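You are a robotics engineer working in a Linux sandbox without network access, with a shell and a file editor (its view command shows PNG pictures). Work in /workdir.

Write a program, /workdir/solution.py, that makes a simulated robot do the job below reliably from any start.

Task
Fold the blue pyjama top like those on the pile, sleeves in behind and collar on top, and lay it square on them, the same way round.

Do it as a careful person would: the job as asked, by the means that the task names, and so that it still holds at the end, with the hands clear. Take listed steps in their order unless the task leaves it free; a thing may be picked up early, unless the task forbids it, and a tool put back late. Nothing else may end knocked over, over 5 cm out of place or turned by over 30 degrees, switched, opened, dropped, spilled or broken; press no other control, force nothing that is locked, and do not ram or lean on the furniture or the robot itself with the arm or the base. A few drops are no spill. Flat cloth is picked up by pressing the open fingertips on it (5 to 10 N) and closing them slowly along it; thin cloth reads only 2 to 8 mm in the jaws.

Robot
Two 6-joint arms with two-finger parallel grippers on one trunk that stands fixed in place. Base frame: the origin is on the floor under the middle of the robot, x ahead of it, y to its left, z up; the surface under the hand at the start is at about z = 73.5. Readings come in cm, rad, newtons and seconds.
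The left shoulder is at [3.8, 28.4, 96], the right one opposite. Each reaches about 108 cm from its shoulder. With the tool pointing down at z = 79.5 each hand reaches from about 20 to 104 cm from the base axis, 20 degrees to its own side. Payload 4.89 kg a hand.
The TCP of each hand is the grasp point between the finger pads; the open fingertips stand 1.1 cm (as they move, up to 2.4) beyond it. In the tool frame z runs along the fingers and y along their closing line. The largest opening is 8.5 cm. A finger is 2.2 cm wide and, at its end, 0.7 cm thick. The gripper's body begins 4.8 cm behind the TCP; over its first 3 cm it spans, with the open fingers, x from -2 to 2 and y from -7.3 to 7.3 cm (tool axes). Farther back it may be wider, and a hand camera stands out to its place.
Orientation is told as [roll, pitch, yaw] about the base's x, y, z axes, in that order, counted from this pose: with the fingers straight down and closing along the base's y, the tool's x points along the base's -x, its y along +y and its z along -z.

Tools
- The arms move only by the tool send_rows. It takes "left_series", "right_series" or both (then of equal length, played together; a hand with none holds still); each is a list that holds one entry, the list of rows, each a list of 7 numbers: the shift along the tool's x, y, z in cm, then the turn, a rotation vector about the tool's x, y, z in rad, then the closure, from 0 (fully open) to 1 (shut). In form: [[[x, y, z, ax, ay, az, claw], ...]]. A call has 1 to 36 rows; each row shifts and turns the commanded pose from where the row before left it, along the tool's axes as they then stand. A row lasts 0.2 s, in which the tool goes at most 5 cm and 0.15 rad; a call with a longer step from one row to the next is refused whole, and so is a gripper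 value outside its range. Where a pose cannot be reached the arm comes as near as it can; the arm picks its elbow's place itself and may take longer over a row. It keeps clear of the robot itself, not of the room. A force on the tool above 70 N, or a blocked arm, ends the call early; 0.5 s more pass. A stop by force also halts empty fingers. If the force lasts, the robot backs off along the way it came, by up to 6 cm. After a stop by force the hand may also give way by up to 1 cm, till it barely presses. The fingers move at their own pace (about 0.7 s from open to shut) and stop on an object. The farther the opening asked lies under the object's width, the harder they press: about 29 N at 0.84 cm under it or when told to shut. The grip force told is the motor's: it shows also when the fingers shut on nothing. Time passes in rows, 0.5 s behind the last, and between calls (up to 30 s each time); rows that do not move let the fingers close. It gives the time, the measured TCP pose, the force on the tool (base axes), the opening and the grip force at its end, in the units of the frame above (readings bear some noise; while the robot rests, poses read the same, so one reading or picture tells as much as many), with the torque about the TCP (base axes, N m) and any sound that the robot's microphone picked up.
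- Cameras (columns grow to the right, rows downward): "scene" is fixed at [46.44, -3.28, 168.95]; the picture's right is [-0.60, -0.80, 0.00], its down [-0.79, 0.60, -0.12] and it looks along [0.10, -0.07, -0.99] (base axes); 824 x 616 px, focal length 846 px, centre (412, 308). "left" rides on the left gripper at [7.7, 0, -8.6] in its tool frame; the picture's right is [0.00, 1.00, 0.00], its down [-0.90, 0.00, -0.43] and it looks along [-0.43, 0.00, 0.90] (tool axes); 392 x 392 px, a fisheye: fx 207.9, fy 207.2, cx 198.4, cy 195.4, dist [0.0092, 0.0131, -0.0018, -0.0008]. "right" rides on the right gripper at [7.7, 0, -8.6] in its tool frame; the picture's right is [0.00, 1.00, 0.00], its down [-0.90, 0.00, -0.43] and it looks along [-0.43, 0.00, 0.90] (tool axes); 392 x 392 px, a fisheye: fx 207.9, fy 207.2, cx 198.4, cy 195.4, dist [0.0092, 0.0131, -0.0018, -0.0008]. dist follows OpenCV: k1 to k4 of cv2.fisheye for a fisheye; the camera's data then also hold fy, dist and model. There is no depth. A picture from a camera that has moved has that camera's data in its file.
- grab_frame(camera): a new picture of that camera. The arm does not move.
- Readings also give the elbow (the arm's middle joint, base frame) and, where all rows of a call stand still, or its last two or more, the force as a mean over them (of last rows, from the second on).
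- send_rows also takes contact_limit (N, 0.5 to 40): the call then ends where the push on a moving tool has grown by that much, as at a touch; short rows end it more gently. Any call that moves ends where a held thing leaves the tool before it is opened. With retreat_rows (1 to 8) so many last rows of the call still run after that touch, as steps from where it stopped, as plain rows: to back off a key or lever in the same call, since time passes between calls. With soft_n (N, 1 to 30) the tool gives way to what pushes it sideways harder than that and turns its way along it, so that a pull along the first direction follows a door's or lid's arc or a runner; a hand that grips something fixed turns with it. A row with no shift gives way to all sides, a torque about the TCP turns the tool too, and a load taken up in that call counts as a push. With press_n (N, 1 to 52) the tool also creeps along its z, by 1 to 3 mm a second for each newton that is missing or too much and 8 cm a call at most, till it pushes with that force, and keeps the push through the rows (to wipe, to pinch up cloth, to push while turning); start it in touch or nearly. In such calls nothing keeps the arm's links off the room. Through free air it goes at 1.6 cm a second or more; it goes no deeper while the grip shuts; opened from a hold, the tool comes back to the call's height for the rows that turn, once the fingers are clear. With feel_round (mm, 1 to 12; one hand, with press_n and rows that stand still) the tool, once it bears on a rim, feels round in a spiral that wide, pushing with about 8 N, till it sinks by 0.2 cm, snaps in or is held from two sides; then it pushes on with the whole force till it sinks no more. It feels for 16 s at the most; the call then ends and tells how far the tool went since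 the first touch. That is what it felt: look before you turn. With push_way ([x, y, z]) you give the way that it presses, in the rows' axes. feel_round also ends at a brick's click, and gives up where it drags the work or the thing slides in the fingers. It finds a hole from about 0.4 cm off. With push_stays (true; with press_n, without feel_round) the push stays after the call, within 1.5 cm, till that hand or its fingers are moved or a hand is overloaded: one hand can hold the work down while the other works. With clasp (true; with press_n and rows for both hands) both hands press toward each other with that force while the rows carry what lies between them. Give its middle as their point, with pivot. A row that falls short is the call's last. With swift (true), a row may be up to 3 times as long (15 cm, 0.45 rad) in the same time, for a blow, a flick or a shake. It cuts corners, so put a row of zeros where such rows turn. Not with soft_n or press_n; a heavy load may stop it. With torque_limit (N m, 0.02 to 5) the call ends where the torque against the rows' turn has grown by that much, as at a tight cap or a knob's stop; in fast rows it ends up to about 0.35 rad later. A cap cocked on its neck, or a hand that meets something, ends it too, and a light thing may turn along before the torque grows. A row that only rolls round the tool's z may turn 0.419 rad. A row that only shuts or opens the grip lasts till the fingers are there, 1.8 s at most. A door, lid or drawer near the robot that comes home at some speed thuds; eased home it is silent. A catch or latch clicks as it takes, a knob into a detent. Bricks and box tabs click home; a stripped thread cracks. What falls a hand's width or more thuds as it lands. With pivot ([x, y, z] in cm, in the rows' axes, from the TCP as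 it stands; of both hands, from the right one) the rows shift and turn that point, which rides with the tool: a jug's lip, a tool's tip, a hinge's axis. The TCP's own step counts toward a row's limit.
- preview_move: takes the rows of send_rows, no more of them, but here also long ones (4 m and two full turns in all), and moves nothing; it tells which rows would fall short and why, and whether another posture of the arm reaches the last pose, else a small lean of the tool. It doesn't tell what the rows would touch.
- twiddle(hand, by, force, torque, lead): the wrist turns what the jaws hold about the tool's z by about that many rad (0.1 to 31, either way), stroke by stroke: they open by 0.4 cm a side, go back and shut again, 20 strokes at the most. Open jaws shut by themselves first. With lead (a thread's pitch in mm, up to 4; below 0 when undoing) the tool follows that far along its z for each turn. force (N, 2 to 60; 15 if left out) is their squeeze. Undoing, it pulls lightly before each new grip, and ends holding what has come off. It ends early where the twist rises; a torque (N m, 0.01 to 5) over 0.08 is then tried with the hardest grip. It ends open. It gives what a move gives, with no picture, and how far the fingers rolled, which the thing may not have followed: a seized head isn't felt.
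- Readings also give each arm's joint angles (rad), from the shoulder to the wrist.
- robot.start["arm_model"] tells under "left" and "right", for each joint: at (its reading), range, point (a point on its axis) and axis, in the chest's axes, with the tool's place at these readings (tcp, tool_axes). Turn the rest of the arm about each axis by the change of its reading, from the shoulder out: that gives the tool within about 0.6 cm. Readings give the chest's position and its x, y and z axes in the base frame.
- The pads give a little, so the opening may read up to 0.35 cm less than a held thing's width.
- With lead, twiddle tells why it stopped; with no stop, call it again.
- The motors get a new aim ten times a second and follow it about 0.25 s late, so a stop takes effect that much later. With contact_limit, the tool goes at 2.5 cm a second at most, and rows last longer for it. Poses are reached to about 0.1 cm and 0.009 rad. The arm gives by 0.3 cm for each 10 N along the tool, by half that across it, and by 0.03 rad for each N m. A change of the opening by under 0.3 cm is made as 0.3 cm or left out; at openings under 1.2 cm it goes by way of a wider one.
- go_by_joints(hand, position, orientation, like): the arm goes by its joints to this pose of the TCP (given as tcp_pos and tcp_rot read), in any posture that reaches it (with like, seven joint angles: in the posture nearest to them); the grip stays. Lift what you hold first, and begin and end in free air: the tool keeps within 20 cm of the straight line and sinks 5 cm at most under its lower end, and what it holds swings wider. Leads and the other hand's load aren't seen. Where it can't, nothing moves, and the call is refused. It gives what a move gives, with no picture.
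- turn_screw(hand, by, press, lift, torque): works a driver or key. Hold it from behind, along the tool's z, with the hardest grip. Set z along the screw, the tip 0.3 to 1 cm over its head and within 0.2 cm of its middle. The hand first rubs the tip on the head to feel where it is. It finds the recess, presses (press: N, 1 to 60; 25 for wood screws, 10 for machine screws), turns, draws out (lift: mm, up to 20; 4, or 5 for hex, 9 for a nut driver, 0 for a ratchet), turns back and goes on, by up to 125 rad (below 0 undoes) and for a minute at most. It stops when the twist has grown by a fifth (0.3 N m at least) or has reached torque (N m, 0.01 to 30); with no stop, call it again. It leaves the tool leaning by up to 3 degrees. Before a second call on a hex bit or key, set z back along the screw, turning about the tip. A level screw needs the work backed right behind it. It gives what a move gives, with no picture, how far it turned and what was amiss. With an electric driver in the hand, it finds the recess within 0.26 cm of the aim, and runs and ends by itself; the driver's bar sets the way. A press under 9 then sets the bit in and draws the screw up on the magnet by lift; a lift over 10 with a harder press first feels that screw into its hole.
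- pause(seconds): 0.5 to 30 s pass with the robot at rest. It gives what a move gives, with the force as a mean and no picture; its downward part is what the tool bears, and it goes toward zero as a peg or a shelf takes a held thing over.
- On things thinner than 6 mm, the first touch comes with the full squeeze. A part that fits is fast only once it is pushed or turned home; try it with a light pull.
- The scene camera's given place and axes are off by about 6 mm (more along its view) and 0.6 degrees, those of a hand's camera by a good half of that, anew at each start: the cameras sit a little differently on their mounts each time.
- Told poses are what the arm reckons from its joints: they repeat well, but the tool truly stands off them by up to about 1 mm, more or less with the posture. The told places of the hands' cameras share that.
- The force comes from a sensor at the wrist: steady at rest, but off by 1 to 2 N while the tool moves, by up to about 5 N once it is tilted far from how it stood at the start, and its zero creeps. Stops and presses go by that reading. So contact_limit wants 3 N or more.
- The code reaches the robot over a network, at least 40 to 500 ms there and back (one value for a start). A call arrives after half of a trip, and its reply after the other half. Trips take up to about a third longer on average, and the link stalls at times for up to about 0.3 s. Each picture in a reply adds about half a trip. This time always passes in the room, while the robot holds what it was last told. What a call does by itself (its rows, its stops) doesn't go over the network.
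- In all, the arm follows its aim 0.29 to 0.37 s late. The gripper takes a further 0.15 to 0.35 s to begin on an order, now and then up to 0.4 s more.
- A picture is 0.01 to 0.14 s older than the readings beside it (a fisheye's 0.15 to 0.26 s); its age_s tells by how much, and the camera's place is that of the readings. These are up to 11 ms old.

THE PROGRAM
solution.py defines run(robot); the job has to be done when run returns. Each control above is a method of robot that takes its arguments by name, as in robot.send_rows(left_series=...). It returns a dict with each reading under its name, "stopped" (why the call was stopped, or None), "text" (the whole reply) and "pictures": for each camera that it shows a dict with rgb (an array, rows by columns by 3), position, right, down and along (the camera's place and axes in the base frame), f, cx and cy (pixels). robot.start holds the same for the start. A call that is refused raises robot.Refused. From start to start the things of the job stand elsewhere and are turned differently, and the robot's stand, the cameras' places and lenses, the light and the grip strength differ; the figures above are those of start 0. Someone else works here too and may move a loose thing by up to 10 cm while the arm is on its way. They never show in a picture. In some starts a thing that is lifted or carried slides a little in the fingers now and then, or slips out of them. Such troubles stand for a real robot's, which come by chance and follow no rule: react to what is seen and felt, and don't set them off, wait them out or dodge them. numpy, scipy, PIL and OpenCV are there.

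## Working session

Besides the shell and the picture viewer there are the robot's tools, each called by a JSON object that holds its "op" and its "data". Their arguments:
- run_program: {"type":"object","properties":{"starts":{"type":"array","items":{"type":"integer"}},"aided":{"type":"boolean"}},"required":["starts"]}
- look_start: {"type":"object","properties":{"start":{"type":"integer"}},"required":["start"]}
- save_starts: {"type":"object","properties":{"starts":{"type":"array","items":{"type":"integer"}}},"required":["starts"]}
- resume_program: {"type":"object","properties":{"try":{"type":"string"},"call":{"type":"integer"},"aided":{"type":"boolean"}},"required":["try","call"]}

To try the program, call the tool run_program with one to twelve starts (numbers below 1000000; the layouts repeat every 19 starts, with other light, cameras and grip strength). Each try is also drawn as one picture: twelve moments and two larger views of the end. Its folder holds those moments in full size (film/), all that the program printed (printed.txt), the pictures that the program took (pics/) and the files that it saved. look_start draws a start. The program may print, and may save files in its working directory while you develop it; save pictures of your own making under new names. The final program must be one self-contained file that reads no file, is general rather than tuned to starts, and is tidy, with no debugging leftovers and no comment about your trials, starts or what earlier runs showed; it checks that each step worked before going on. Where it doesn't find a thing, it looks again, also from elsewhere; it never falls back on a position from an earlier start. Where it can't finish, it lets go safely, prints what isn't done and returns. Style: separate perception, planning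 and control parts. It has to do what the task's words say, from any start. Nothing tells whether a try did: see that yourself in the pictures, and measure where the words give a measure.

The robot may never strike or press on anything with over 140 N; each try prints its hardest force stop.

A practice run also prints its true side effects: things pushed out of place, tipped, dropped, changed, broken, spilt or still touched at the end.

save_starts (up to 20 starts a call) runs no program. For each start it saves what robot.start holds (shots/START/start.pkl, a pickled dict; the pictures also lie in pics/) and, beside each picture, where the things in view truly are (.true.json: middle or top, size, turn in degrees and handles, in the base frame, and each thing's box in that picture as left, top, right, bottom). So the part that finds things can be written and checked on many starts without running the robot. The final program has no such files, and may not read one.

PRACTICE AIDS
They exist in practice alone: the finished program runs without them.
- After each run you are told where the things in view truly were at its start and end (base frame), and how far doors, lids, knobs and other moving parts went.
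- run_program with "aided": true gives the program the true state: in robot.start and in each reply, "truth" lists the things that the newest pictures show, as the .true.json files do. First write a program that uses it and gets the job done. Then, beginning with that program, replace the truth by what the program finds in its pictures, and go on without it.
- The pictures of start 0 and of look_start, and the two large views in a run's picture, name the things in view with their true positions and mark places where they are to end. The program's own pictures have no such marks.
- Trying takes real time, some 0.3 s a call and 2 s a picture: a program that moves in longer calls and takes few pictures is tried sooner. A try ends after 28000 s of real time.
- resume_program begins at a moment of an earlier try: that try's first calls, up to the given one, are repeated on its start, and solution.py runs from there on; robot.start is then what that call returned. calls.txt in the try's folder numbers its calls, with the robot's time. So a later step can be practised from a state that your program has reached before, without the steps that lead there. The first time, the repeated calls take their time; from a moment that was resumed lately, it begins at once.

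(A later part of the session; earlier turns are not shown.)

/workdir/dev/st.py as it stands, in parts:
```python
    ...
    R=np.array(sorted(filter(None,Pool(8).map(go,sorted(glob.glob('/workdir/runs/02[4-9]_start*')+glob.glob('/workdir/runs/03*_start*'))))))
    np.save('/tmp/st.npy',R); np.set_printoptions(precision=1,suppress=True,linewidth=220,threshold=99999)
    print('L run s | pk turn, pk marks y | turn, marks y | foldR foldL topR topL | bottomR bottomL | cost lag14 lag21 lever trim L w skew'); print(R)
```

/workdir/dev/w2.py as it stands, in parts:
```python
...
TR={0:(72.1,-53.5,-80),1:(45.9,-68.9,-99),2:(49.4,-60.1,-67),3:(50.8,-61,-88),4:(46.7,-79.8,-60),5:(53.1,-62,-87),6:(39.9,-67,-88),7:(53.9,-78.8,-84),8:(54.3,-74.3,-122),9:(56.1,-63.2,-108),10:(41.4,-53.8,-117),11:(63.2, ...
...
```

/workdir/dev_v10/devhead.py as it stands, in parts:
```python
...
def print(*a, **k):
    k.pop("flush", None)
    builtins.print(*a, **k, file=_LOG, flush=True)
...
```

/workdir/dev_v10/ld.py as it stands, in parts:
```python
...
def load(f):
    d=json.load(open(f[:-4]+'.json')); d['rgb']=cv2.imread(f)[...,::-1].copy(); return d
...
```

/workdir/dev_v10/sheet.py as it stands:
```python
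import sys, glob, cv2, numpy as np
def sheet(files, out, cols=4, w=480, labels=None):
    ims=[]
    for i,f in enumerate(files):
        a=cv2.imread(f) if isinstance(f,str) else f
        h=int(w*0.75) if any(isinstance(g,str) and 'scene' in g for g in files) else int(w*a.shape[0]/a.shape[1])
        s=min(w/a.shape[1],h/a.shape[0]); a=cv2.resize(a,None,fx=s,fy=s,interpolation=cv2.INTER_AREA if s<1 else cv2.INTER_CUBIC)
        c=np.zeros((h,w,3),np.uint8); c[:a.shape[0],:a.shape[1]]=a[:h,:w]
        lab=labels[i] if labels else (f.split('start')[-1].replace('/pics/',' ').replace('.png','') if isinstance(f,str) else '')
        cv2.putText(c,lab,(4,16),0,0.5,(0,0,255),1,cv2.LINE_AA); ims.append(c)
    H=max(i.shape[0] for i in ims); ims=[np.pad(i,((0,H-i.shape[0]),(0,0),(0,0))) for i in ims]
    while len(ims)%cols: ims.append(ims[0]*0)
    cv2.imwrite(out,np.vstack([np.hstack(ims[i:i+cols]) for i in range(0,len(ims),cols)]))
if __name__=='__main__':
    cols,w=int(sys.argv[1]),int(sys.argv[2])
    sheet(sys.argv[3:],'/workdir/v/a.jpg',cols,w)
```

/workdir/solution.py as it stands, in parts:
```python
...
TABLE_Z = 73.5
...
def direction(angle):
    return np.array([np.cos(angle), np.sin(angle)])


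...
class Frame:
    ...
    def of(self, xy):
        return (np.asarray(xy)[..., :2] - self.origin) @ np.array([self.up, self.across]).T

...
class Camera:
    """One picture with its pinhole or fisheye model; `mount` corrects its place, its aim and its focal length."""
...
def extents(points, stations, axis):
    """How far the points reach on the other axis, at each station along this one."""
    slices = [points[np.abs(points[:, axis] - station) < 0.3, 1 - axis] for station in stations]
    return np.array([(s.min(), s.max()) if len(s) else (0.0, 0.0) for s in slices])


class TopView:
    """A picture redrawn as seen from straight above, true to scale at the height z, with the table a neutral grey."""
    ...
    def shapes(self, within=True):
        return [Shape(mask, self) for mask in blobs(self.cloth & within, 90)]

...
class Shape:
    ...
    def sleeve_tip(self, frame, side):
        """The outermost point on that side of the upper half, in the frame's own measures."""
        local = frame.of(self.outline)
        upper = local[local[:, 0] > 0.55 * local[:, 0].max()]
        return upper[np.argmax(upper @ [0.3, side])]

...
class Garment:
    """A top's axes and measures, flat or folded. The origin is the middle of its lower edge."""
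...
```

```bash
cd /workdir/dev; cat > dn.py <<'E'
# dn.py: shoulder lines before the side folds against the shoulders of strip and packet
import sys,cv2,numpy as np,os,pickle,re,glob
G={}; exec(open('/workdir/solution.py').read(),G); globals().update({k:G[k] for k in 'Frame Camera direction TopView Garment heading wrap extents TABLE_Z'.split()})
num=lambda l:[float(x) for x in re.findall(r'-?\d+\.?\d*(?:e-?\d+)?',l)]
A=np.arange(7.,19.5,1.0)
def go(d):
    s=int(d.split('start')[-1]); v=0; fl=st=pk=None; hist=''; side=0
    for l in open(d+'/log.txt'):
        if l.startswith('VIEW'): v=int(l.split()[1])
        if l.startswith('MOUNT'): m=np.array(num(l)[1:8])/[1,1,1,57,57,57,100]
        if l.startswith('INJECT'): return None
        if l.startswith('PEEL') and not side: hist+='r' if '-' in l else 'l'
        if l.startswith('FLAT') and not side: fl=(v,num(l)); hist+='.'
        if l.startswith('SIDE '): side=1
        if l.startswith('STRIP') and not pk: st=(v,num(l))
        if l.startswith('PACKET') and not pk: pk=(v,num(l))
    if not pk: return None
    def shape(v,z,c): return min(TopView(Camera(pickle.load(open(d+f'/cam_{v}.pkl','rb')),m),z).shapes(),key=lambda q:np.linalg.norm(q.centre-c))
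    g=Garment(shape(fl[0],TABLE_Z+.3,np.array(fl[1][:2])+(21,0)),direction(fl[1][2]),22.0)
    t=Garment(shape(st[0],TABLE_Z+.3,np.array(st[1][:2])+(21,0)),direction(st[1][2]),34.0)
    p=Garment(shape(pk[0],TABLE_Z+1.5,np.array(pk[1][:2])-(11,0)),direction(pk[1][2]),16.0)
    P=g.frame.of(g.shape.points); prof=[extents(P,sd*A,1)[:,1]-g.length for sd in (-1,1)]
    def gapc(q,sd):
        o=q.frame.of(q.shape.outline); return np.linalg.norm(o-(q.length,sd*q.width/2),axis=1).min()
    return dict(run=d.split('/')[-1][:3],s=s,hist=hist,v=fl[0],prof=prof,tips=[g.shape.sleeve_tip(g.frame,sd) for sd in (-1,1)],strip=[gapc(t,-1),gapc(t,1)],pack=[gapc(p,1),gapc(p,-1)],out=g.frame.of(g.shape.outline)-(g.length,0),fr=(g.frame.origin,g.frame.up,g.length),m=m,d=d)
if __name__=='__main__':
    from multiprocessing import Pool
    R=list(filter(None,Pool(8).map(go,sorted(glob.glob('/workdir/runs/02[6-9]_start*')+glob.glob('/workdir/runs/03*_start*')))))
    pickle.dump(R,open('/tmp/dn.pkl','wb')); np.set_printoptions(precision=1,suppress=True,linewidth=220,floatmode='fixed',sign=' ')
    med=np.median([r['prof'][0] for r in R],0); print('median right',med); print('median left',np.median([r['prof'][1] for r in R],0))
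    for r in sorted(R,key=lambda r:-r['pack'][0]): print(r['run'],r['s'],'%-9s'%r['hist'],r['prof'][0]-med,'tip',r['tips'][0],'strip',np.array(r['strip']),'pack',np.array(r['pack']))
E
python3 dn.py
```

```text
median right [-1.1 -1.7 -2.1 -2.7 -3.2 -3.6 -4.0 -4.5 -4.8 -5.3 -5.7 -6.2 -6.7]
median left [-1.2 -1.5 -2.0 -2.4 -2.8 -3.2 -3.7 -4.0 -4.4 -4.8 -5.6 -6.4 -7.2]
030 201 ..r.      [-0.2 -0.8 -1.1 -1.2 -1.2 -1.7 -1.7 -1.7 -1.7 -1.5 -1.3 -1.2 -1.0] tip [ 33.8 -22.5] strip [ 3.0  2.0] pack [ 4.1  1.5]
029 224 ..r.      [-0.4 -0.5 -0.8 -1.0 -0.9 -1.0 -0.8 -0.5 -0.4 -0.2 -0.4 -0.3 -0.2] tip [ 33.0 -24.5] strip [ 3.0  2.2] pack [ 3.6  2.4]
030 208 ..r...    [-0.3 -0.3 -0.5 -0.5 -0.4 -0.4 -0.8 -0.9 -1.0 -1.2 -1.2 -0.7 -0.6] tip [ 32.1 -24.1] strip [ 2.9  1.6] pack [ 3.4  2.9]
029 216 ..r.      [-0.1 -0.1 -0.6 -0.4 -0.2 -0.1  0.2  0.5  0.3  0.3  0.1  0.1  0.3] tip [ 32.2 -23.6] strip [ 2.8  1.7] pack [ 3.2  2.2]
027 179 ..r.      [-0.0 -0.0 -0.1 -0.3 -0.3 -0.3 -0.3  0.1  0.3  0.3  0.3  0.3  0.1] tip [ 33.4 -24.6] strip [ 2.4  1.6] pack [ 3.2  2.6]
027 185 ..r.      [-0.3 -0.2 -0.2 -0.3 -0.5 -0.5 -0.8 -0.4 -0.3 -0.5 -0.4 -0.1 -0.1] tip [ 31.8 -24.5] strip [ 2.3  1.5] pack [ 3.0  2.1]
026 168 ..l...l.  [-0.0  0.2  0.0  0.2  0.2  0.3  0.1  0.2  0.2  0.2 -0.0 -0.1 -0.7] tip [ 28.5 -21.8] strip [ 2.1  1.6] pack [ 3.0  1.4]
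027 177 ..r.      [ 0.2  0.1  0.0  0.0 -0.2 -0.1 -0.1 -0.2 -0.1 -0.1 -0.5 -0.6 -0.8] tip [ 31.9 -24.7] strip [ 2.4  1.6] pack [ 2.9  1.6]
029 210 ..r.      [ 0.1 -0.0 -0.3 -0.5 -0.8 -1.1 -1.1 -0.8 -0.8 -0.5 -0.5 -0.4 -0.6] tip [ 31.5 -24.6] strip [ 2.1  1.7] pack [ 2.9  1.4]
030 199 ..r.      [-0.5 -0.6 -1.0 -0.9 -0.6 -0.4 -0.4 -0.4 -0.7 -0.4 -0.3 -0.0  0.1] tip [ 33.1 -24.0] strip [ 2.4  1.8] pack [ 2.9  1.9]
029 227 ..r.      [-0.3 -0.6 -1.2 -1.2 -1.1 -1.1 -1.1 -1.1 -1.3 -1.6 -1.8 -1.2 -0.7] tip [ 33.1 -24.3] strip [ 2.4  1.6] pack [ 2.8  2.4]
026 162 ..l.      [ 0.1  0.1  0.3  0.4  0.3  0.2 -0.2 -1.2 -0.9 -0.1  0.2  0.3 -0.3] tip [ 33.2 -23.1] strip [ 2.2  1.7] pack [ 2.8  1.7]
029 212 ..r.      [ 0.0 -0.4 -0.7 -1.1 -0.7 -0.8 -1.0 -0.9 -0.7 -0.5 -0.5 -0.3 -0.4] tip [ 32.1 -24.6] strip [ 2.3  1.8] pack [ 2.7  1.9]
026 170 ..l.      [-0.1  0.0  0.1  0.4  0.1  0.0 -0.2 -0.2 -0.1 -0.3 -0.9 -0.9 -1.0] tip [ 29.6 -22.6] strip [ 2.7  2.4] pack [ 2.7  1.1]
030 209 ..r.      [ 0.1  0.0  0.1 -0.1 -0.4 -0.7 -0.7 -0.2 -0.2 -0.1 -0.3 -0.4 -0.4] tip [ 31.4 -23.9] strip [ 2.3  1.9] pack [ 2.7  1.8]
030 202 ..r.      [ 0.2 -0.1 -0.8 -0.2  0.1  0.2  0.0 -0.1  0.1  0.1 -0.1  0.0  0.2] tip [ 34.7 -21.8] strip [ 2.2  1.9] pack [ 2.6  1.9]
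029 215 ..r.      [ 0.0 -0.2 -0.5 -0.7 -0.7 -0.4 -0.4 -0.3 -0.5 -0.1 -0.3 -0.2 -0.0] tip [ 31.5 -23.9] strip [ 2.0  1.8] pack [ 2.6  2.1]
027 183 ..r..r.   [ 0.2  0.1  0.3  0.3  0.4  0.4  0.2  0.2  0.2  0.3  0.1  0.1 -0.2] tip [ 32.5 -24.6] strip [ 2.0  2.0] pack [ 2.5  2.0]
029 235 ..r.      [ 0.0  0.0 -0.0 -0.0  0.0  0.1  0.2  0.1  0.1  0.5  0.4  0.1  0.2] tip [ 32.8 -23.9] strip [ 2.0  1.4] pack [ 2.4  1.8]
026 164 ..l...    [ 0.2  0.2  0.2  0.3  0.5  0.3  0.3  0.3  0.0  0.4  0.1  0.2  0.1] tip [ 31.2 -24.2] strip [ 1.8  2.0] pack [ 2.4  2.8]
028 195 ..r...l.. [-0.0  0.1 -0.0  0.0  0.3  0.4  0.4  0.3  0.3  0.4  0.3  0.4  0.5] tip [ 32.8 -25.1] strip [ 2.0  1.7] pack [ 2.2  2.2]
029 232 ..r.      [ 0.1 -0.0 -0.2 -0.2 -0.3 -0.5 -0.5 -0.4 -0.3 -0.6 -0.8 -0.5 -0.2] tip [ 32.3 -25.0] strip [ 2.3  1.8] pack [ 2.2  1.8]
030 205 ..r...    [-0.1 -0.2 -0.6 -0.4 -0.3 -0.3 -0.3 -0.3 -0.4 -0.3 -0.3 -0.2 -0.1] tip [ 33.4 -24.7] strip [ 2.3  2.3] pack [ 2.1  2.7]
030 206 ..r.      [-0.1  0.0 -0.2  0.2  0.3  0.3  0.0 -0.1 -0.2 -0.1 -0.9 -0.9 -0.5] tip [ 33.1 -24.2] strip [ 2.1  1.5] pack [ 2.1  2.4]
027 180 ..r.      [-0.4 -0.3 -0.5 -0.5 -0.3 -0.1  0.1  0.1 -0.2 -0.1  0.1  0.3  0.4] tip [ 33.7 -24.4] strip [ 2.5  1.7] pack [ 2.1  1.9]
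026 173 ..l..     [ 0.3  0.3  0.3  0.5  0.3  0.3  0.3  0.3  0.2  0.3  0.0 -0.2 -0.3] tip [ 31.4 -22.8] strip [ 2.0  2.0] pack [ 2.1  1.9]
029 251 ..r.      [ 0.5  0.4  0.2  0.4  0.3  0.4 -0.0 -0.1 -0.2 -0.0 -0.4 -1.0 -1.6] tip [ 31.7 -24.7] strip [ 2.1  2.0] pack [ 2.0  2.1]
027 175 ..r.      [-0.2 -0.4 -1.1 -0.9 -0.3 -0.2 -0.2 -0.5 -0.5 -0.3 -0.3 -0.4 -0.4] tip [ 31.8 -24.8] strip [ 2.1  2.3] pack [ 2.0  2.0]
027 178 ..r.      [-0.0  0.1  0.2  0.3  0.3  0.1  0.1 -0.2 -0.2 -0.5 -0.5  0.0  0.3] tip [ 32.6 -24.6] strip [ 2.1  1.7] pack [ 2.0  1.8]
030 198 ..r.      [-0.2 -0.2 -0.1 -0.1 -0.2 -0.1 -0.0  0.2  0.2  0.2  0.2  0.2  0.1] tip [ 33.3 -24.4] strip [ 2.3  1.7] pack [ 2.0  1.8]
026 172 ..l.      [-0.2 -0.0  0.1  0.1  0.2  0.1  0.2  0.3  0.4  0.6  0.4  0.6  0.3] tip [ 32.5 -23.8] strip [ 2.1  1.3] pack [ 2.0  1.8]
026 169 ..l...l.... [ 0.2  0.1  0.2  0.5  0.6  0.6  0.6  0.4  0.5  0.4  0.2 -0.2 -0.9] tip [ 29.3 -22.0] strip [ 2.1  1.6] pack [ 2.0  1.7]
027 174 ..r.      [-0.0 -0.0  0.0  0.2 -0.0  0.1  0.1  0.2 -0.0 -0.0 -0.2 -0.3 -0.1] tip [ 32.7 -24.7] strip [ 2.3  1.4] pack [ 2.0  1.5]
028 196 ..r.      [ 0.1  0.2  0.1  0.3  0.3  0.1  0.1  0.2  0.0 -0.2 -0.2  0.1  0.3] tip [ 32.7 -24.8] strip [ 2.0  1.7] pack [ 1.9  1.6]
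027 181 ..r.      [ 0.2  0.1  0.0 -0.0 -0.1 -0.4 -0.2  0.1  0.1  0.0  0.2  0.1  0.1] tip [ 33.9 -22.1] strip [ 1.9  1.8] pack [ 1.9  1.9]
029 214 ..r.l...l.. [-0.0 -0.1  0.0  0.4  0.5  0.6  0.4  0.7  0.7  0.8  0.7  0.6  0.5] tip [ 32.9 -24.7] strip [ 1.9  2.0] pack [ 1.9  2.5]
026 166 ..l.      [ 0.2  0.2  0.4  0.5  0.2 -0.0  0.3  0.5  0.5  0.4  0.1 -0.0 -0.4] tip [ 31.5 -24.3] strip [ 2.2  2.0] pack [ 1.9  2.1]
026 171 ..l.      [ 0.1  0.0 -0.1 -0.3 -0.8 -0.7 -0.6 -0.3 -0.1 -0.2 -0.4 -0.5 -0.5] tip [ 30.3 -24.1] strip [ 2.4  2.0] pack [ 1.9  2.0]
026 165 ..l.      [-0.2 -0.2 -0.2 -0.2 -0.1 -0.2 -0.1 -0.1 -0.0  0.2  0.1  0.1  0.3] tip [ 31.1 -23.8] strip [ 2.1  1.7] pack [ 1.9  1.5]
026 163 ..l.      [ 0.2  0.3  0.2  0.4  0.6  0.7  0.7  0.6  0.6  0.5  0.6  0.5  0.4] tip [ 32.3 -24.9] strip [ 2.4  2.0] pack [ 1.9  2.0]
026 167 ...       [ 0.4  0.3  0.3  0.5  0.4  0.5  0.5  0.4  0.3  0.5  0.3  0.4  0.3] tip [ 32.8 -25.2] strip [ 1.9  1.9] pack [ 1.8  2.9]
030 203 ..r.      [-0.1 -0.1  0.1  0.3  0.3  0.3 -0.1  0.1 -0.1 -0.0 -0.2 -0.0  0.0] tip [ 32.3 -25.0] strip [ 2.2  1.7] pack [ 1.7  1.9]
027 176 ..r.l..   [-0.3 -0.1 -0.1  0.1  0.1  0.2  0.0 -0.1 -0.3 -0.3 -0.7 -0.1  0.0] tip [ 32.9 -24.8] strip [ 1.9  1.9] pack [ 1.7  1.7]
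029 211 ..r.      [ 0.4  0.5  0.2  0.5  0.4  0.2  0.1  0.0  0.1  0.4  0.3  0.3  0.4] tip [ 33.7 -22.6] strip [ 1.7  2.0] pack [ 1.6  1.6]
029 213 ..r.      [-0.0  0.1  0.1  0.3  0.5  0.3  0.3  0.4  0.3  0.5  0.3  0.6  0.5] tip [ 33.3 -24.6] strip [ 1.9  1.9] pack [ 1.6  2.2]
030 207 ..r.      [-0.1  0.0  0.1 -0.1 -0.3 -0.0  0.0  0.1  0.3  0.3  0.3  0.2  0.2] tip [ 33.6 -23.1] strip [ 1.9  1.9] pack [ 1.6  1.6]
027 182 ...       [ 0.1  0.3  0.2  0.4  0.4  0.5  0.4  0.3  0.3  0.5  0.4  0.3  0.3] tip [ 32.9 -25.1] strip [ 1.9  1.9] pack [ 1.6  3.3]
027 184 ..r.      [ 0.1 -0.0 -0.3 -0.4 -0.3 -0.5 -0.4 -0.0  0.0  0.3  0.4  0.2  0.3] tip [ 32.5 -24.0] strip [ 2.1  1.8] pack [ 1.5  2.0]
030 204 ..r.      [ 0.1  0.2  0.2  0.4  0.1  0.1  0.3  0.3  0.3  0.4  0.4  0.0 -0.0] tip [ 34.1 -23.5] strip [ 1.9  2.0] pack [ 1.4  1.5]
030 200 ..r..r.   [ 0.0 -0.1 -0.0 -0.1 -0.4 -0.3 -0.2 -0.1  0.0  0.3  0.3  0.2  0.3] tip [ 32.2 -24.5] strip [ 2.2  2.0] pack [ 1.2  2.6]
```

```bash
cd /workdir/dev; cat d_ctl.py; grep -n "PATTERN" -A3 a_geom.py | head -20; cat tail.py | head -60; cat devhead.py
```

```text
# --------------------------------------------------------------------------- control

class Arms:
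    """Moves both hands along poses, and pinches, carries and lets go of cloth."""

    PRESS = 7.0     # newtons with which the fingertips bear on the cloth
    BUMP = 20.0     # newtons that tell of something in a hand's way

    def __init__(self, robot, room):
        self.robot, self.room = robot, room
        self.reading, self.bumps = robot.start, 0
        self.mount = {hand: None for hand in HANDS}
        self.aim = {hand: pose((0, 0), 0, gap=min(self.opening(hand), JAW)) for hand in HANDS}
        self.aim = {hand: self.measured(hand) for hand in HANDS}

    def measured(self, hand):
        axes = Rotation.from_euler("xyz", self.reading[hand + "_tcp_rot"]).as_matrix()
        lean = unit(axes[:2, 2]) * np.arccos(np.clip(axes[2, 2], -1, 1))
        upright = Rotation.from_rotvec([lean[1], -lean[0], 0]).as_matrix() @ axes
        yaw = self.aim[hand][3] + wrap(heading(upright[:2, 0]) - self.aim[hand][3])
        place = self.reading[hand + "_tcp_pos"]
        return pose(place, place[2], yaw, lean, self.aim[hand][6])

    def opening(self, hand):
        return float(self.reading[hand + "_finger_gap"])

    def force(self, hand):
        return np.array(self.reading.get(hand + "_mean force", self.reading[hand + "_force"]), float)

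    def holds(self, hands):
        return all(0.1 < self.opening(hand) < 2.5 for hand in hands)

    def bumped(self, hands):
        return "force" in str(self.reading["stopped"]) or any(np.linalg.norm(self.force(hand)) > self.BUMP for hand in hands)

    def picture(self, hand):
        self.last_frame = self.robot.grab_frame(camera=hand)  #DEV
        return Camera(self.last_frame["pictures"][hand], self.mount[hand])  #DEV
        return Camera(self.robot.grab_frame(camera=hand)["pictures"][hand], self.mount[hand])

    def _send(self, rows, **options):
        """Plays rows of poses in one call and tells whether the hands got to the last ones."""
        series = {}
        for hand, poses in rows.items():
            chain = np.vstack([self.aim[hand], poses])
            axes = tool_axes(chain)
            shifts = np.einsum("nij,ni->nj", axes[:-1], np.diff(chain[:, :3], axis=0))
            turns = Rotation.from_matrix(axes[:-1].transpose(0, 2, 1) @ axes[1:]).as_rotvec()
            closure = np.clip(1 - chain[1:, 6:] / JAW, 0, 1)
            series[hand + "_series"] = [np.hstack([shifts, turns, closure]).tolist()]
        self.reading = self.robot.send_rows(**series, **options)
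        arrived = not self.reading["stopped"]
        for hand, poses in rows.items():
            self.aim[hand] = poses[-1].copy()
            actual = self.measured(hand)
            there = distance(actual[:3], poses[-1][:3]) < 0.8 and distance(actual[3:6], poses[-1][3:6]) < 0.1
            arrived &= there
            if not there or self.reading["stopped"] or options or self.force(hand)[2] < 3:
                self.aim[hand] = actual
        LOG(self, rows, arrived, options)  #DEV
        return arrived

    def follow(self, paths, step=4.8, settle=0, **options):
        """Moves the given hands through their lists of poses; tells whether they got to the end."""
        rows = densify({hand: [self.aim[hand]] + list(path) for hand, path in paths.items()}, step)
        rows = {hand: np.vstack([r] + [r[-1]] * settle) for hand, r in rows.items()}
        count = len(next(iter(rows.values())))
        return all(self._send({hand: r[i:i + 36] for hand, r in rows.items()}, **options) for i in range(0, count, 36))

    def _route(self, goals):
        """Paths to the goals over everything on the table; where need be, one hand waits or goes aside."""
        lifted, above = ({h: self.room.eased(h, changed(p[h], z=max(p[h][2], TABLE_Z + 15))) for h in HANDS}
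                         for p in (self.aim, goals))
        stages = {"n": lifted, "g": above, "p": PARKED}
        best = None
        for route in ("", "gn", "ng", "pn pg", "np gp", "pp", "pn pp pg", "np pp gp", "pn pp gp", "np pp pg"):
            paths = {h: [lifted[h]] + [stages[stop[k]][h] for stop in route.split()] + [above[h]]
                     for k, h in enumerate(HANDS)}
            margin = self.room.margin(paths)
            if best is None or margin > best[0] + 0.3:
                best = margin, paths
            if margin > 0.5:
                break
        return {hand: best[1][hand] + [goals[hand]] for hand in HANDS}

    def travel(self, goals, settle=0):
        """Takes empty hands to their goals; a hand with none is parked."""
        goals = {**PARKED, **goals}
        if not (self.follow(self._route(goals), settle=settle) or self.follow(self._route(goals), settle=settle)):
            raise Missed("an arm did not get to its place")

    def park(self):
        self.follow(self._route(PARKED))

    def hover(self, plan):
        """Brings the open fingers over their grips."""
        self.travel({hand: self._raised(hand, self._opened(*part), 7.0) for hand, part in plan.items()}, settle=1)

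    @staticmethod
    def _opened(grip, poses):
        return changed(poses[0], xy=poses[0][:2] - grip.closing * grip.sweep, gap=grip.opening)

    def _raised(self, hand, start, by):
        return self.room.eased(hand, changed(start, z=start[2] + by))

    def _press(self, starts):
        """Lowers the fingertips on the cloth at these poses and bears on it."""
        self.follow({hand: [changed(start, z=min(start[2] + 5.5, self.aim[hand][2])), start]
                     for hand, start in starts.items()}, contact_limit=10.0)
        if any(self.aim[hand][2] > start[2] + 3.0 for hand, start in starts.items()):
            self.let_go()
            raise OutOfReach("something is in the fingers' way")
        for _ in range(3):
            self._send({hand: np.array([self.aim[hand]] * 3) for hand in starts}, press_n=self.PRESS)
            if min(self.force(hand)[2] for hand in starts) > 4.0:
                break

    def slide(self, plan):
        """Bears on the cloth and takes it along by the grips' sweeps, without closing the fingers."""
        self._press({hand: self._opened(*part) for hand, part in plan.items()})
        self.follow({hand: [changed(self.aim[hand], xy=self.aim[hand][:2] + grip.closing * grip.sweep)]
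                     for hand, (grip, _) in plan.items()}, step=0.6, settle=2, press_n=self.PRESS)
        self.follow({hand: [changed(self.aim[hand], z=self.aim[hand][2] + 4)] for hand in plan})

    def pinch(self, plan):
        """Presses the open fingertips on the cloth and closes them along it; an empty hand tries farther in."""
        starts = {hand: self._opened(*part) for hand, part in plan.items()}
        empty = list(plan)
        for _ in range(3):
            self._press({hand: starts[hand] for hand in empty})
            rows = {}
            for hand in empty:
                grip, start = plan[hand][0], self.aim[hand]
                shut = changed(start, xy=start[:2] + grip.closing * grip.sweep, gap=0.0)
                rows[hand] = np.array([(start + shut) / 2 if grip.sweep else start, shut])
            self._send(rows, press_n=self.PRESS)
            empty = [hand for hand in empty if not self.holds([hand])]
            if not empty:
                return
            self.follow({hand: [changed(self.aim[hand], z=self.aim[hand][2] + 2)] for hand in empty})
            for hand in empty:
                starts[hand][:2] += 0.7 * plan[hand][0].closing
            self.follow({hand: [changed(starts[hand], z=starts[hand][2] + 2)] for hand in empty}, settle=2)
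        self.let_go()
        raise Missed("the fingers did not take up the cloth")

    def back_off(self, hands):
        """Lifts the hands after a bump; the job is given up if that keeps happening."""
        print("A hand met something in its way.")
        self.follow({hand: [self._raised(hand, self.aim[hand], 3.0)] for hand in hands})
        self.bumps += 1
        if self.bumps > 2:
            raise Trouble("the hands keep meeting something")

    def carry(self, paths, step=4.0):
        """Takes the cloth along the paths, from their second poses on; tells whether all hands still hold it.

        If one hand loses the cloth early, the other takes it back; if late, the other goes on. At a bump both stop.
        """
        lead = max(paths)
        paths = {hand: [changed(path[0], z=path[0][2] + 1.0)] + list(path[1:]) for hand, path in paths.items()}
        ahead = list(range(1, len(paths[lead])))
        for _ in range(4):
            if self.follow({hand: [changed(path[i], gap=0.0) for i in ahead] for hand, path in paths.items()}, step):
                break
            if self.bumped(paths):
                self.back_off(paths)
                break
            if not any(self.holds([hand]) for hand in paths):
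                break
            nearest = min(ahead, key=lambda i: distance(paths[lead][i][:3], self.aim[lead][:3]))
            if not self.holds(paths) and 0 < nearest < 0.4 * len(paths[lead]):
                ahead = list(range(nearest - 1, -1, -1))
            else:
                ahead = ahead[ahead.index(nearest) + 1:] or ahead[-1:]
        return self.holds(paths)

    def stretch(self):
        """Moves the hands apart till the cloth between them is taut; returns how far apart they then are."""
        apart = unit((self.aim["left"] - self.aim["right"])[:2])
        ways = {"left": apart / 2, "right": -apart / 2}
        for _ in range(14):
            width = distance(self.aim["left"][:2], self.aim["right"][:2])
            pull = (self.force("right") - self.force("left"))[:2] @ apart / 2
            if pull > 2.2 or width > 46.0 or not self.holds(HANDS):
                break
            step = 3.6 if pull < 0.9 and width < 34.0 else 2.6 if pull < 1.0 else 1.3
            self.follow({hand: [self.room.eased(hand, changed(p, xy=p[:2] + step * ways[hand]))]
                         for hand, p in self.aim.items()})
        return distance(self.aim["left"][:2], self.aim["right"][:2])

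    def release(self, paths, opening=1.8):
        """Opens the fingers a little and draws them off the cloth, on along the way that they came."""
        opened, clear = {}, {}
        for hand, path in paths.items():
            now, onward = self.aim[hand], unit(path[-1][:2] - path[-2][:2])
            opened[hand] = changed(now, xy=now[:2] + onward * opening / 3, gap=opening)
            clear[hand] = changed(opened[hand], xy=opened[hand][:2] + onward)
            clear[hand][:3] -= 3.5 * tool_axes(now)[:, 2]
            if not self.room.fits(hand, clear[hand]):
                opened[hand], clear[hand] = changed(now, gap=opening), changed(now, z=now[2] + 3.5, gap=opening)
        self.follow({hand: [p] for hand, p in opened.items()}, settle=1)
        self.follow({hand: [p] for hand, p in clear.items()}, step=2.0)

    def let_go(self):
        """Lowers whatever a hand still holds, opens the fingers and lifts them clear."""
        for hand in HANDS:
            if self.holds([hand]) and self.aim[hand][6] == 0 and self.aim[hand][2] > TOUCH_Z + 8:
                self.follow({hand: [self.room.eased(hand, changed(self.aim[hand], z=TOUCH_Z + 8))]})
        self.follow({hand: [changed(p, gap=max(p[6], 3.0))] for hand, p in self.aim.items()}, settle=2)
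        self.follow({hand: [self._raised(hand, p, excess(TOUCH_Z + 8 - p[2]))] for hand, p in self.aim.items()})
21:PATTERN = np.array([(0, 15.3), (25, 15.8), (25, 19.8), (32.3, 23.6), (37.5, 15.8), (41, 7), (42.7, 5.2), (41.9, 0)])
22:PATTERN = np.vstack([PATTERN, PATTERN[-2::-1] * [1, -1]])
23:TOP_LENGTH, BODY_WIDTH = PATTERN[:, 0].max(), 2 * PATTERN[0, 1]
24-
25-
26-class Trouble(Exception):

# development only: the program lets go by itself part way through one step, to exercise the recovery code
import sys
FAULTS = [("lay_by_hem", 1, "left", 0.3), ("lay_by_hem", 1, "right", 0.65), ("fold_side", 1, "right", 0.45), ("fold_side", 2, "right", 0.6),
          ("fold_over", 1, "right", 0.3), ("fold_over", 1, "left", 0.7), ("stack", 1, "right", 0.25), ("stack", 1, "right", 0.6),
          ("stack", 1, "right", 0.85), ("pile",), ("table",), ("draw_aside", 2, "left", 0.4)]
FAULT = FAULTS[(START - 186) % 12]
COUNT = [0]
_follow = Arms.follow
def _stack():
    f, names = sys._getframe(2), []
    while f and len(names) < 6:
        names.append(f.f_code.co_name); f = f.f_back
    return names
def follow(self, paths, step=4.8, settle=0, **o):
    names = _stack()
    if len(FAULT) > 1 and names[0] == "carry" and FAULT[0] in names:
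        COUNT[0] += 1
        if COUNT[0] == FAULT[1]:
            hand = FAULT[2] if FAULT[2] in paths else max(paths)
            rows = densify({h: [self.aim[h]] + list(p) for h, p in paths.items()}, step)
            k = max(1, int(round(len(rows[hand]) * FAULT[3])))
            _follow(self, {h: r[:k] for h, r in rows.items()}, step + 0.1)
            print("INJECT", FAULT, self.aim[hand])
            _follow(self, {hand: [changed(self.aim[hand], gap=2.5)]}, settle=2)
            _follow(self, {hand: [changed(self.aim[hand], z=self.aim[hand][2] + 2.5)]})
            _follow(self, {hand: [changed(self.aim[hand], gap=0.0)]}, settle=3)
            return False
    return _follow(self, paths, step, settle, **o)
Arms.follow = follow
_square, _fold, _find = Job.set_square, Job.fold, Job.find_top
def set_square(self, packet):
    _square(self, packet)
    if FAULT[0] == "pile" and not COUNT[0]:
        COUNT[0] = 1; raise Spoilt("INJECT pile")
def fold(self):
    packet = _fold(self)
    if FAULT[0] == "table" and not COUNT[0]:
        COUNT[0] = 1; raise Spoilt("INJECT table")
    return packet
def find_top(self):
    if self.arms.reading["time"] > 1000: raise Trouble("development time limit")
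    return _find(self)
Job.set_square, Job.fold, Job.find_top = set_square, fold, find_top

import os, builtins, time, pickle
_LOG = open("log.txt", "a")
_T0 = time.time()
def print(*a, **k):
    k.pop("flush", None)
    builtins.print(*a, **k, file=_LOG, flush=True)
START = int(os.getcwd().split("start")[-1].split("_")[0]) if "start" in os.getcwd() else -1
np.set_printoptions(precision=2, suppress=True, linewidth=200)
def LOG(arms, rows, arrived, options):
    L = arms.reading
    print("  mv t=%.1f w=%.0f n=%d" % (L["time"], time.time() - _T0, len(next(iter(rows.values())))), options or "",
          *[f"| {h[0]} {arms.measured(h)[:6]} g{L[h+'_finger_gap']} F{L[h+'_force']}" for h in rows],
          "" if arrived or options else "SHORT " + str([l for l in L["text"].split("\n") if "short" in l or "stopped" in l]))
def SAVE(tag, view, centre, marks=(), half=32):
    c = np.round(to_cells(centre)).astype(int); n = int(half / CELL)
    im = np.pad(view.image, ((n, n), (n, n), (0, 0)))[c[0]:c[0] + 2 * n, c[1]:c[1] + 2 * n]
    im = np.clip(cv2.resize(np.ascontiguousarray(im[::-1, ::-1, ::-1]), None, fx=2, fy=2, interpolation=cv2.INTER_CUBIC), 0, 255).astype(np.uint8)
    for m in marks:
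        m = np.atleast_2d(m)
        q = np.round((2 * n - 1 - (to_cells(m) - c + n))[:, ::-1] * 2).astype(np.int32)
        if len(q) == 1: cv2.circle(im, tuple(map(int, q[0])), 4, (0, 0, 255), 1)
        else: cv2.polylines(im, [q], len(q) > 2, (0, 255, 0), 1)
    cv2.imwrite(f"o_{tag}.png", im)
    pickle.dump(view.camera.data, open(f"cam_{tag}.pkl", "wb"))
def truth(r, name="blue pyjama top"):
    return [x for x in (r.get("truth") or []) if x["name"] == name]
_N = [0]
def TRUE(frame):
    return [(x["own_corners"], x["neck"], x["top_z"]) for x in truth(frame)]
def SEEN(eyes, view, shape):
    _N[0] += 1; eyes.dev = (str(_N[0]), view, shape.centre)
    print("VIEW", _N[0], "area %.0f" % shape.area, shape.centre, TRUE(eyes.arms.last_frame))
    SAVE(*eyes.dev)
def MARK(eyes, plan):
    SAVE(*eyes.dev, [g.spot + np.outer([-0.5, 0.5], g.closing) * g.opening for g, _ in plan.values()] + [p[-1][:2] for _, p in plan.values()])
def STACKED(job, packet, frame, goal, shape):
    P = job.room.pile; loc = P.frame.of(shape.points)
    SAVE(*job.eyes.dev, [P.plan] + ([frame.rectangle(packet.length, packet.width)] if frame else []))
    import shutil; shutil.copy("o_%s.png" % job.eyes.dev[0], "o_end.png")
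    print("STACK union", loc.min(0), loc.max(0), frame and ("miss %.1f" % packet.miss(frame, goal), goal.of(frame.at(packet.length / 2)) - (packet.length / 2, 0), "turn %.1f" % np.degrees(wrap(heading(frame.up) - heading(goal.up)))), "over %.1f" % P.overhang(shape))
    items = truth(job.arms.last_frame, "folded pyjama top"); me = truth(job.arms.last_frame)
    if items and me:
        it = max(items, key=lambda x: x["centre"][2]); F = Frame(it["centre"], direction(np.radians(it["yaw"] + 90)))
        if F.up @ P.frame.up < 0: F = Frame(F.origin, -F.up)
        me = me[0]
        print("TRUE pile", [(P.frame.of(np.array(x["centre"])), x["yaw"]) for x in items], "corners", *F.of(np.array(me["corners"])), "neck", F.of(np.array(me["neck"])), me["neck"][2], "own", *F.of(np.array(me["own_corners"])), "top", me["top_z"])
def SPLIT(job, paths):
    kind, job.split, A = job.split, None, job.arms
    if kind == "collar":
        for up in (2.0, 5.0):
            A.follow({h: [changed(p[0], xy=A.aim[h][:2], z=p[0][2] + up, gap=0.0)] for h, p in paths.items()})
        return paths
    p = paths["right"]; done = 0
    for back in (5, 3):
        k = len(p) - back; A.carry({"right": p[done:k + 1]}); done = k
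        cam = A.picture("right"); pickle.dump(cam.data, open(f"cam_tow{back}.pkl", "wb")); cv2.imwrite(f"k_tow{back}.png", cam.rgb[..., ::-1])
        P = job.room.pile
        for me in truth(A.last_frame): print("MID", P.frame.of(A.aim["right"]), "neck", P.frame.of(np.array(me["neck"])), me["neck"][2], "corners", *P.frame.of(np.array(me["corners"])))
    return {"right": p[done:]}
def SIDEVIEWS(job):
    P = job.room.pile
    for k, (yaw, slant) in enumerate(((0.0, 0.85), (0.0, -0.85))):
        try:
            v = job.eyes.look(P.centre, 27, P.top, yaw, slant)
            cv2.imwrite(f"side_{k}.png", v.camera.rgb[..., ::-1]); pickle.dump(v.camera.data, open(f"cam_side{k}.pkl", "wb"))
        except Trouble as e:
            print("no side view", e)
```

```bash
cd /workdir/dev; python3 - <<'E'
import numpy as np
src=open('w2.py').read(); exec(src[src.index('TR='):src.index('G={}')])
R=np.load('/tmp/st.npy'); np.set_printoptions(precision=2,suppress=True,linewidth=200)
yaw=np.array([TR[int(l)][2]+90 for l in R[:,0]]); px=np.array([TR[int(l)][0] for l in R[:,0]]); py=np.array([TR[int(l)][1] for l in R[:,0]])
far=(R[:,9]+R[:,10])/2   # lateral offset of the shoulder end
near=(R[:,7]+R[:,8])/2
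turn=np.degrees((far-near)/16)
print('n',len(R),'far mean %.2f sd %.2f  near %.2f sd %.2f  turn %.1f sd %.1f'%(far.mean(),far.std(),near.mean(),near.std(),turn.mean(),turn.std()))
F={'yaw':yaw,'px':px,'py':py,'pkturn':R[:,3],'pkmarks':R[:,4],'lag14':R[:,14],'lever':R[:,16],'L':R[:,18],'w':R[:,19],'skew':R[:,20]}
for k,v in F.items(): print('%-8s r(far) %.2f slope %.3f | r(turn) %.2f'%(k,np.corrcoef(v,far)[0,1],np.polyfit(v,far,1)[0],np.corrcoef(v,turn)[0,1]))
for ks in (['yaw'],['yaw','skew'],['yaw','skew','lag14'],['yaw','skew','lever'],['yaw','skew','lag14','px']):
    X=np.column_stack([F[k] for k in ks]+[np.ones(len(R))]); c=np.linalg.lstsq(X,far,rcond=None)[0]
    H=X@np.linalg.pinv(X); r=(far-X@c)/(1-np.diag(H)); print(ks,c,'LOO sd %.2f'%r.std())
for l in np.argsort([TR[i][2] for i in range(19)]): print(l,TR[l][2]+90,far[R[:,0]==l].round(1))
E
```

```text
n 73 far mean 0.13 sd 0.87  near -0.29 sd 0.42  turn 1.5 sd 2.7
yaw      r(far) -0.25 slope -0.013 | r(turn) -0.39
px       r(far) 0.10 slope 0.010 | r(turn) 0.19
py       r(far) -0.05 slope -0.004 | r(turn) -0.03
pkturn   r(far) 0.00 slope 0.001 | r(turn) -0.06
pkmarks  r(far) 0.11 slope 0.251 | r(turn) -0.07
lag14    r(far) 0.23 slope 0.071 | r(turn) 0.23
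lever    r(far) 0.05 slope 0.036 | r(turn) 0.15
L        r(far) 0.09 slope 0.157 | r(turn) 0.04
w        r(far) 0.13 slope 0.197 | r(turn) 0.22
skew     r(far) 0.24 slope 0.548 | r(turn) 0.23
['yaw'] [-0.01  0.13] LOO sd 0.86
['yaw', 'skew'] [-0.01  0.48 -0.02] LOO sd 0.86
['yaw', 'skew', 'lag14'] [-0.01  0.39  0.04 -0.1 ] LOO sd 0.86
['yaw', 'skew', 'lever'] [-0.01  0.48 -0.    0.06] LOO sd 0.87
['yaw', 'skew', 'lag14', 'px'] [-0.01  0.41  0.05 -0.    0.13] LOO sd 0.88
8 -32 [ 0.1  0.2 -1.1  0.8  1.7]
10 -27 [1.4 0.4 0.  2.2]
9 -18 [-0.5  0.8  1.3]
15 -15 [-0.7 -0.3  0.7  0.2]
16 -14 [ 0.2 -0.1  1.2]
1 -9 [1.2 0.2 0.4]
13 -4 [-0.5 -0.2 -0.5]
17 -2 [ 1.3 -0.9 -0.9]
11 1 [-0.1  0.5 -0.1  0.3]
3 2 [-0.9  0.6 -0.7]
6 2 [-0.5  0.8 -1.8 -0.5]
5 3 [-0.3 -0.1 -1.   1.3]
7 6 [ 0.4 -0.4 -0.4  1.7  0.3  1.3]
18 8 [-0.2  1.7 -1.4  1.1  1.2]
0 10 [-0.5  0.2  1.2]
12 16 [ 0.5 -1.   0.3 -0.1]
14 21 [-1.1  1.4 -0.7]
2 23 [-0.5 -0.4  0.7]
4 30 [-0.2 -0.5 -0.8  1.1 -0.9 -0.8]
```

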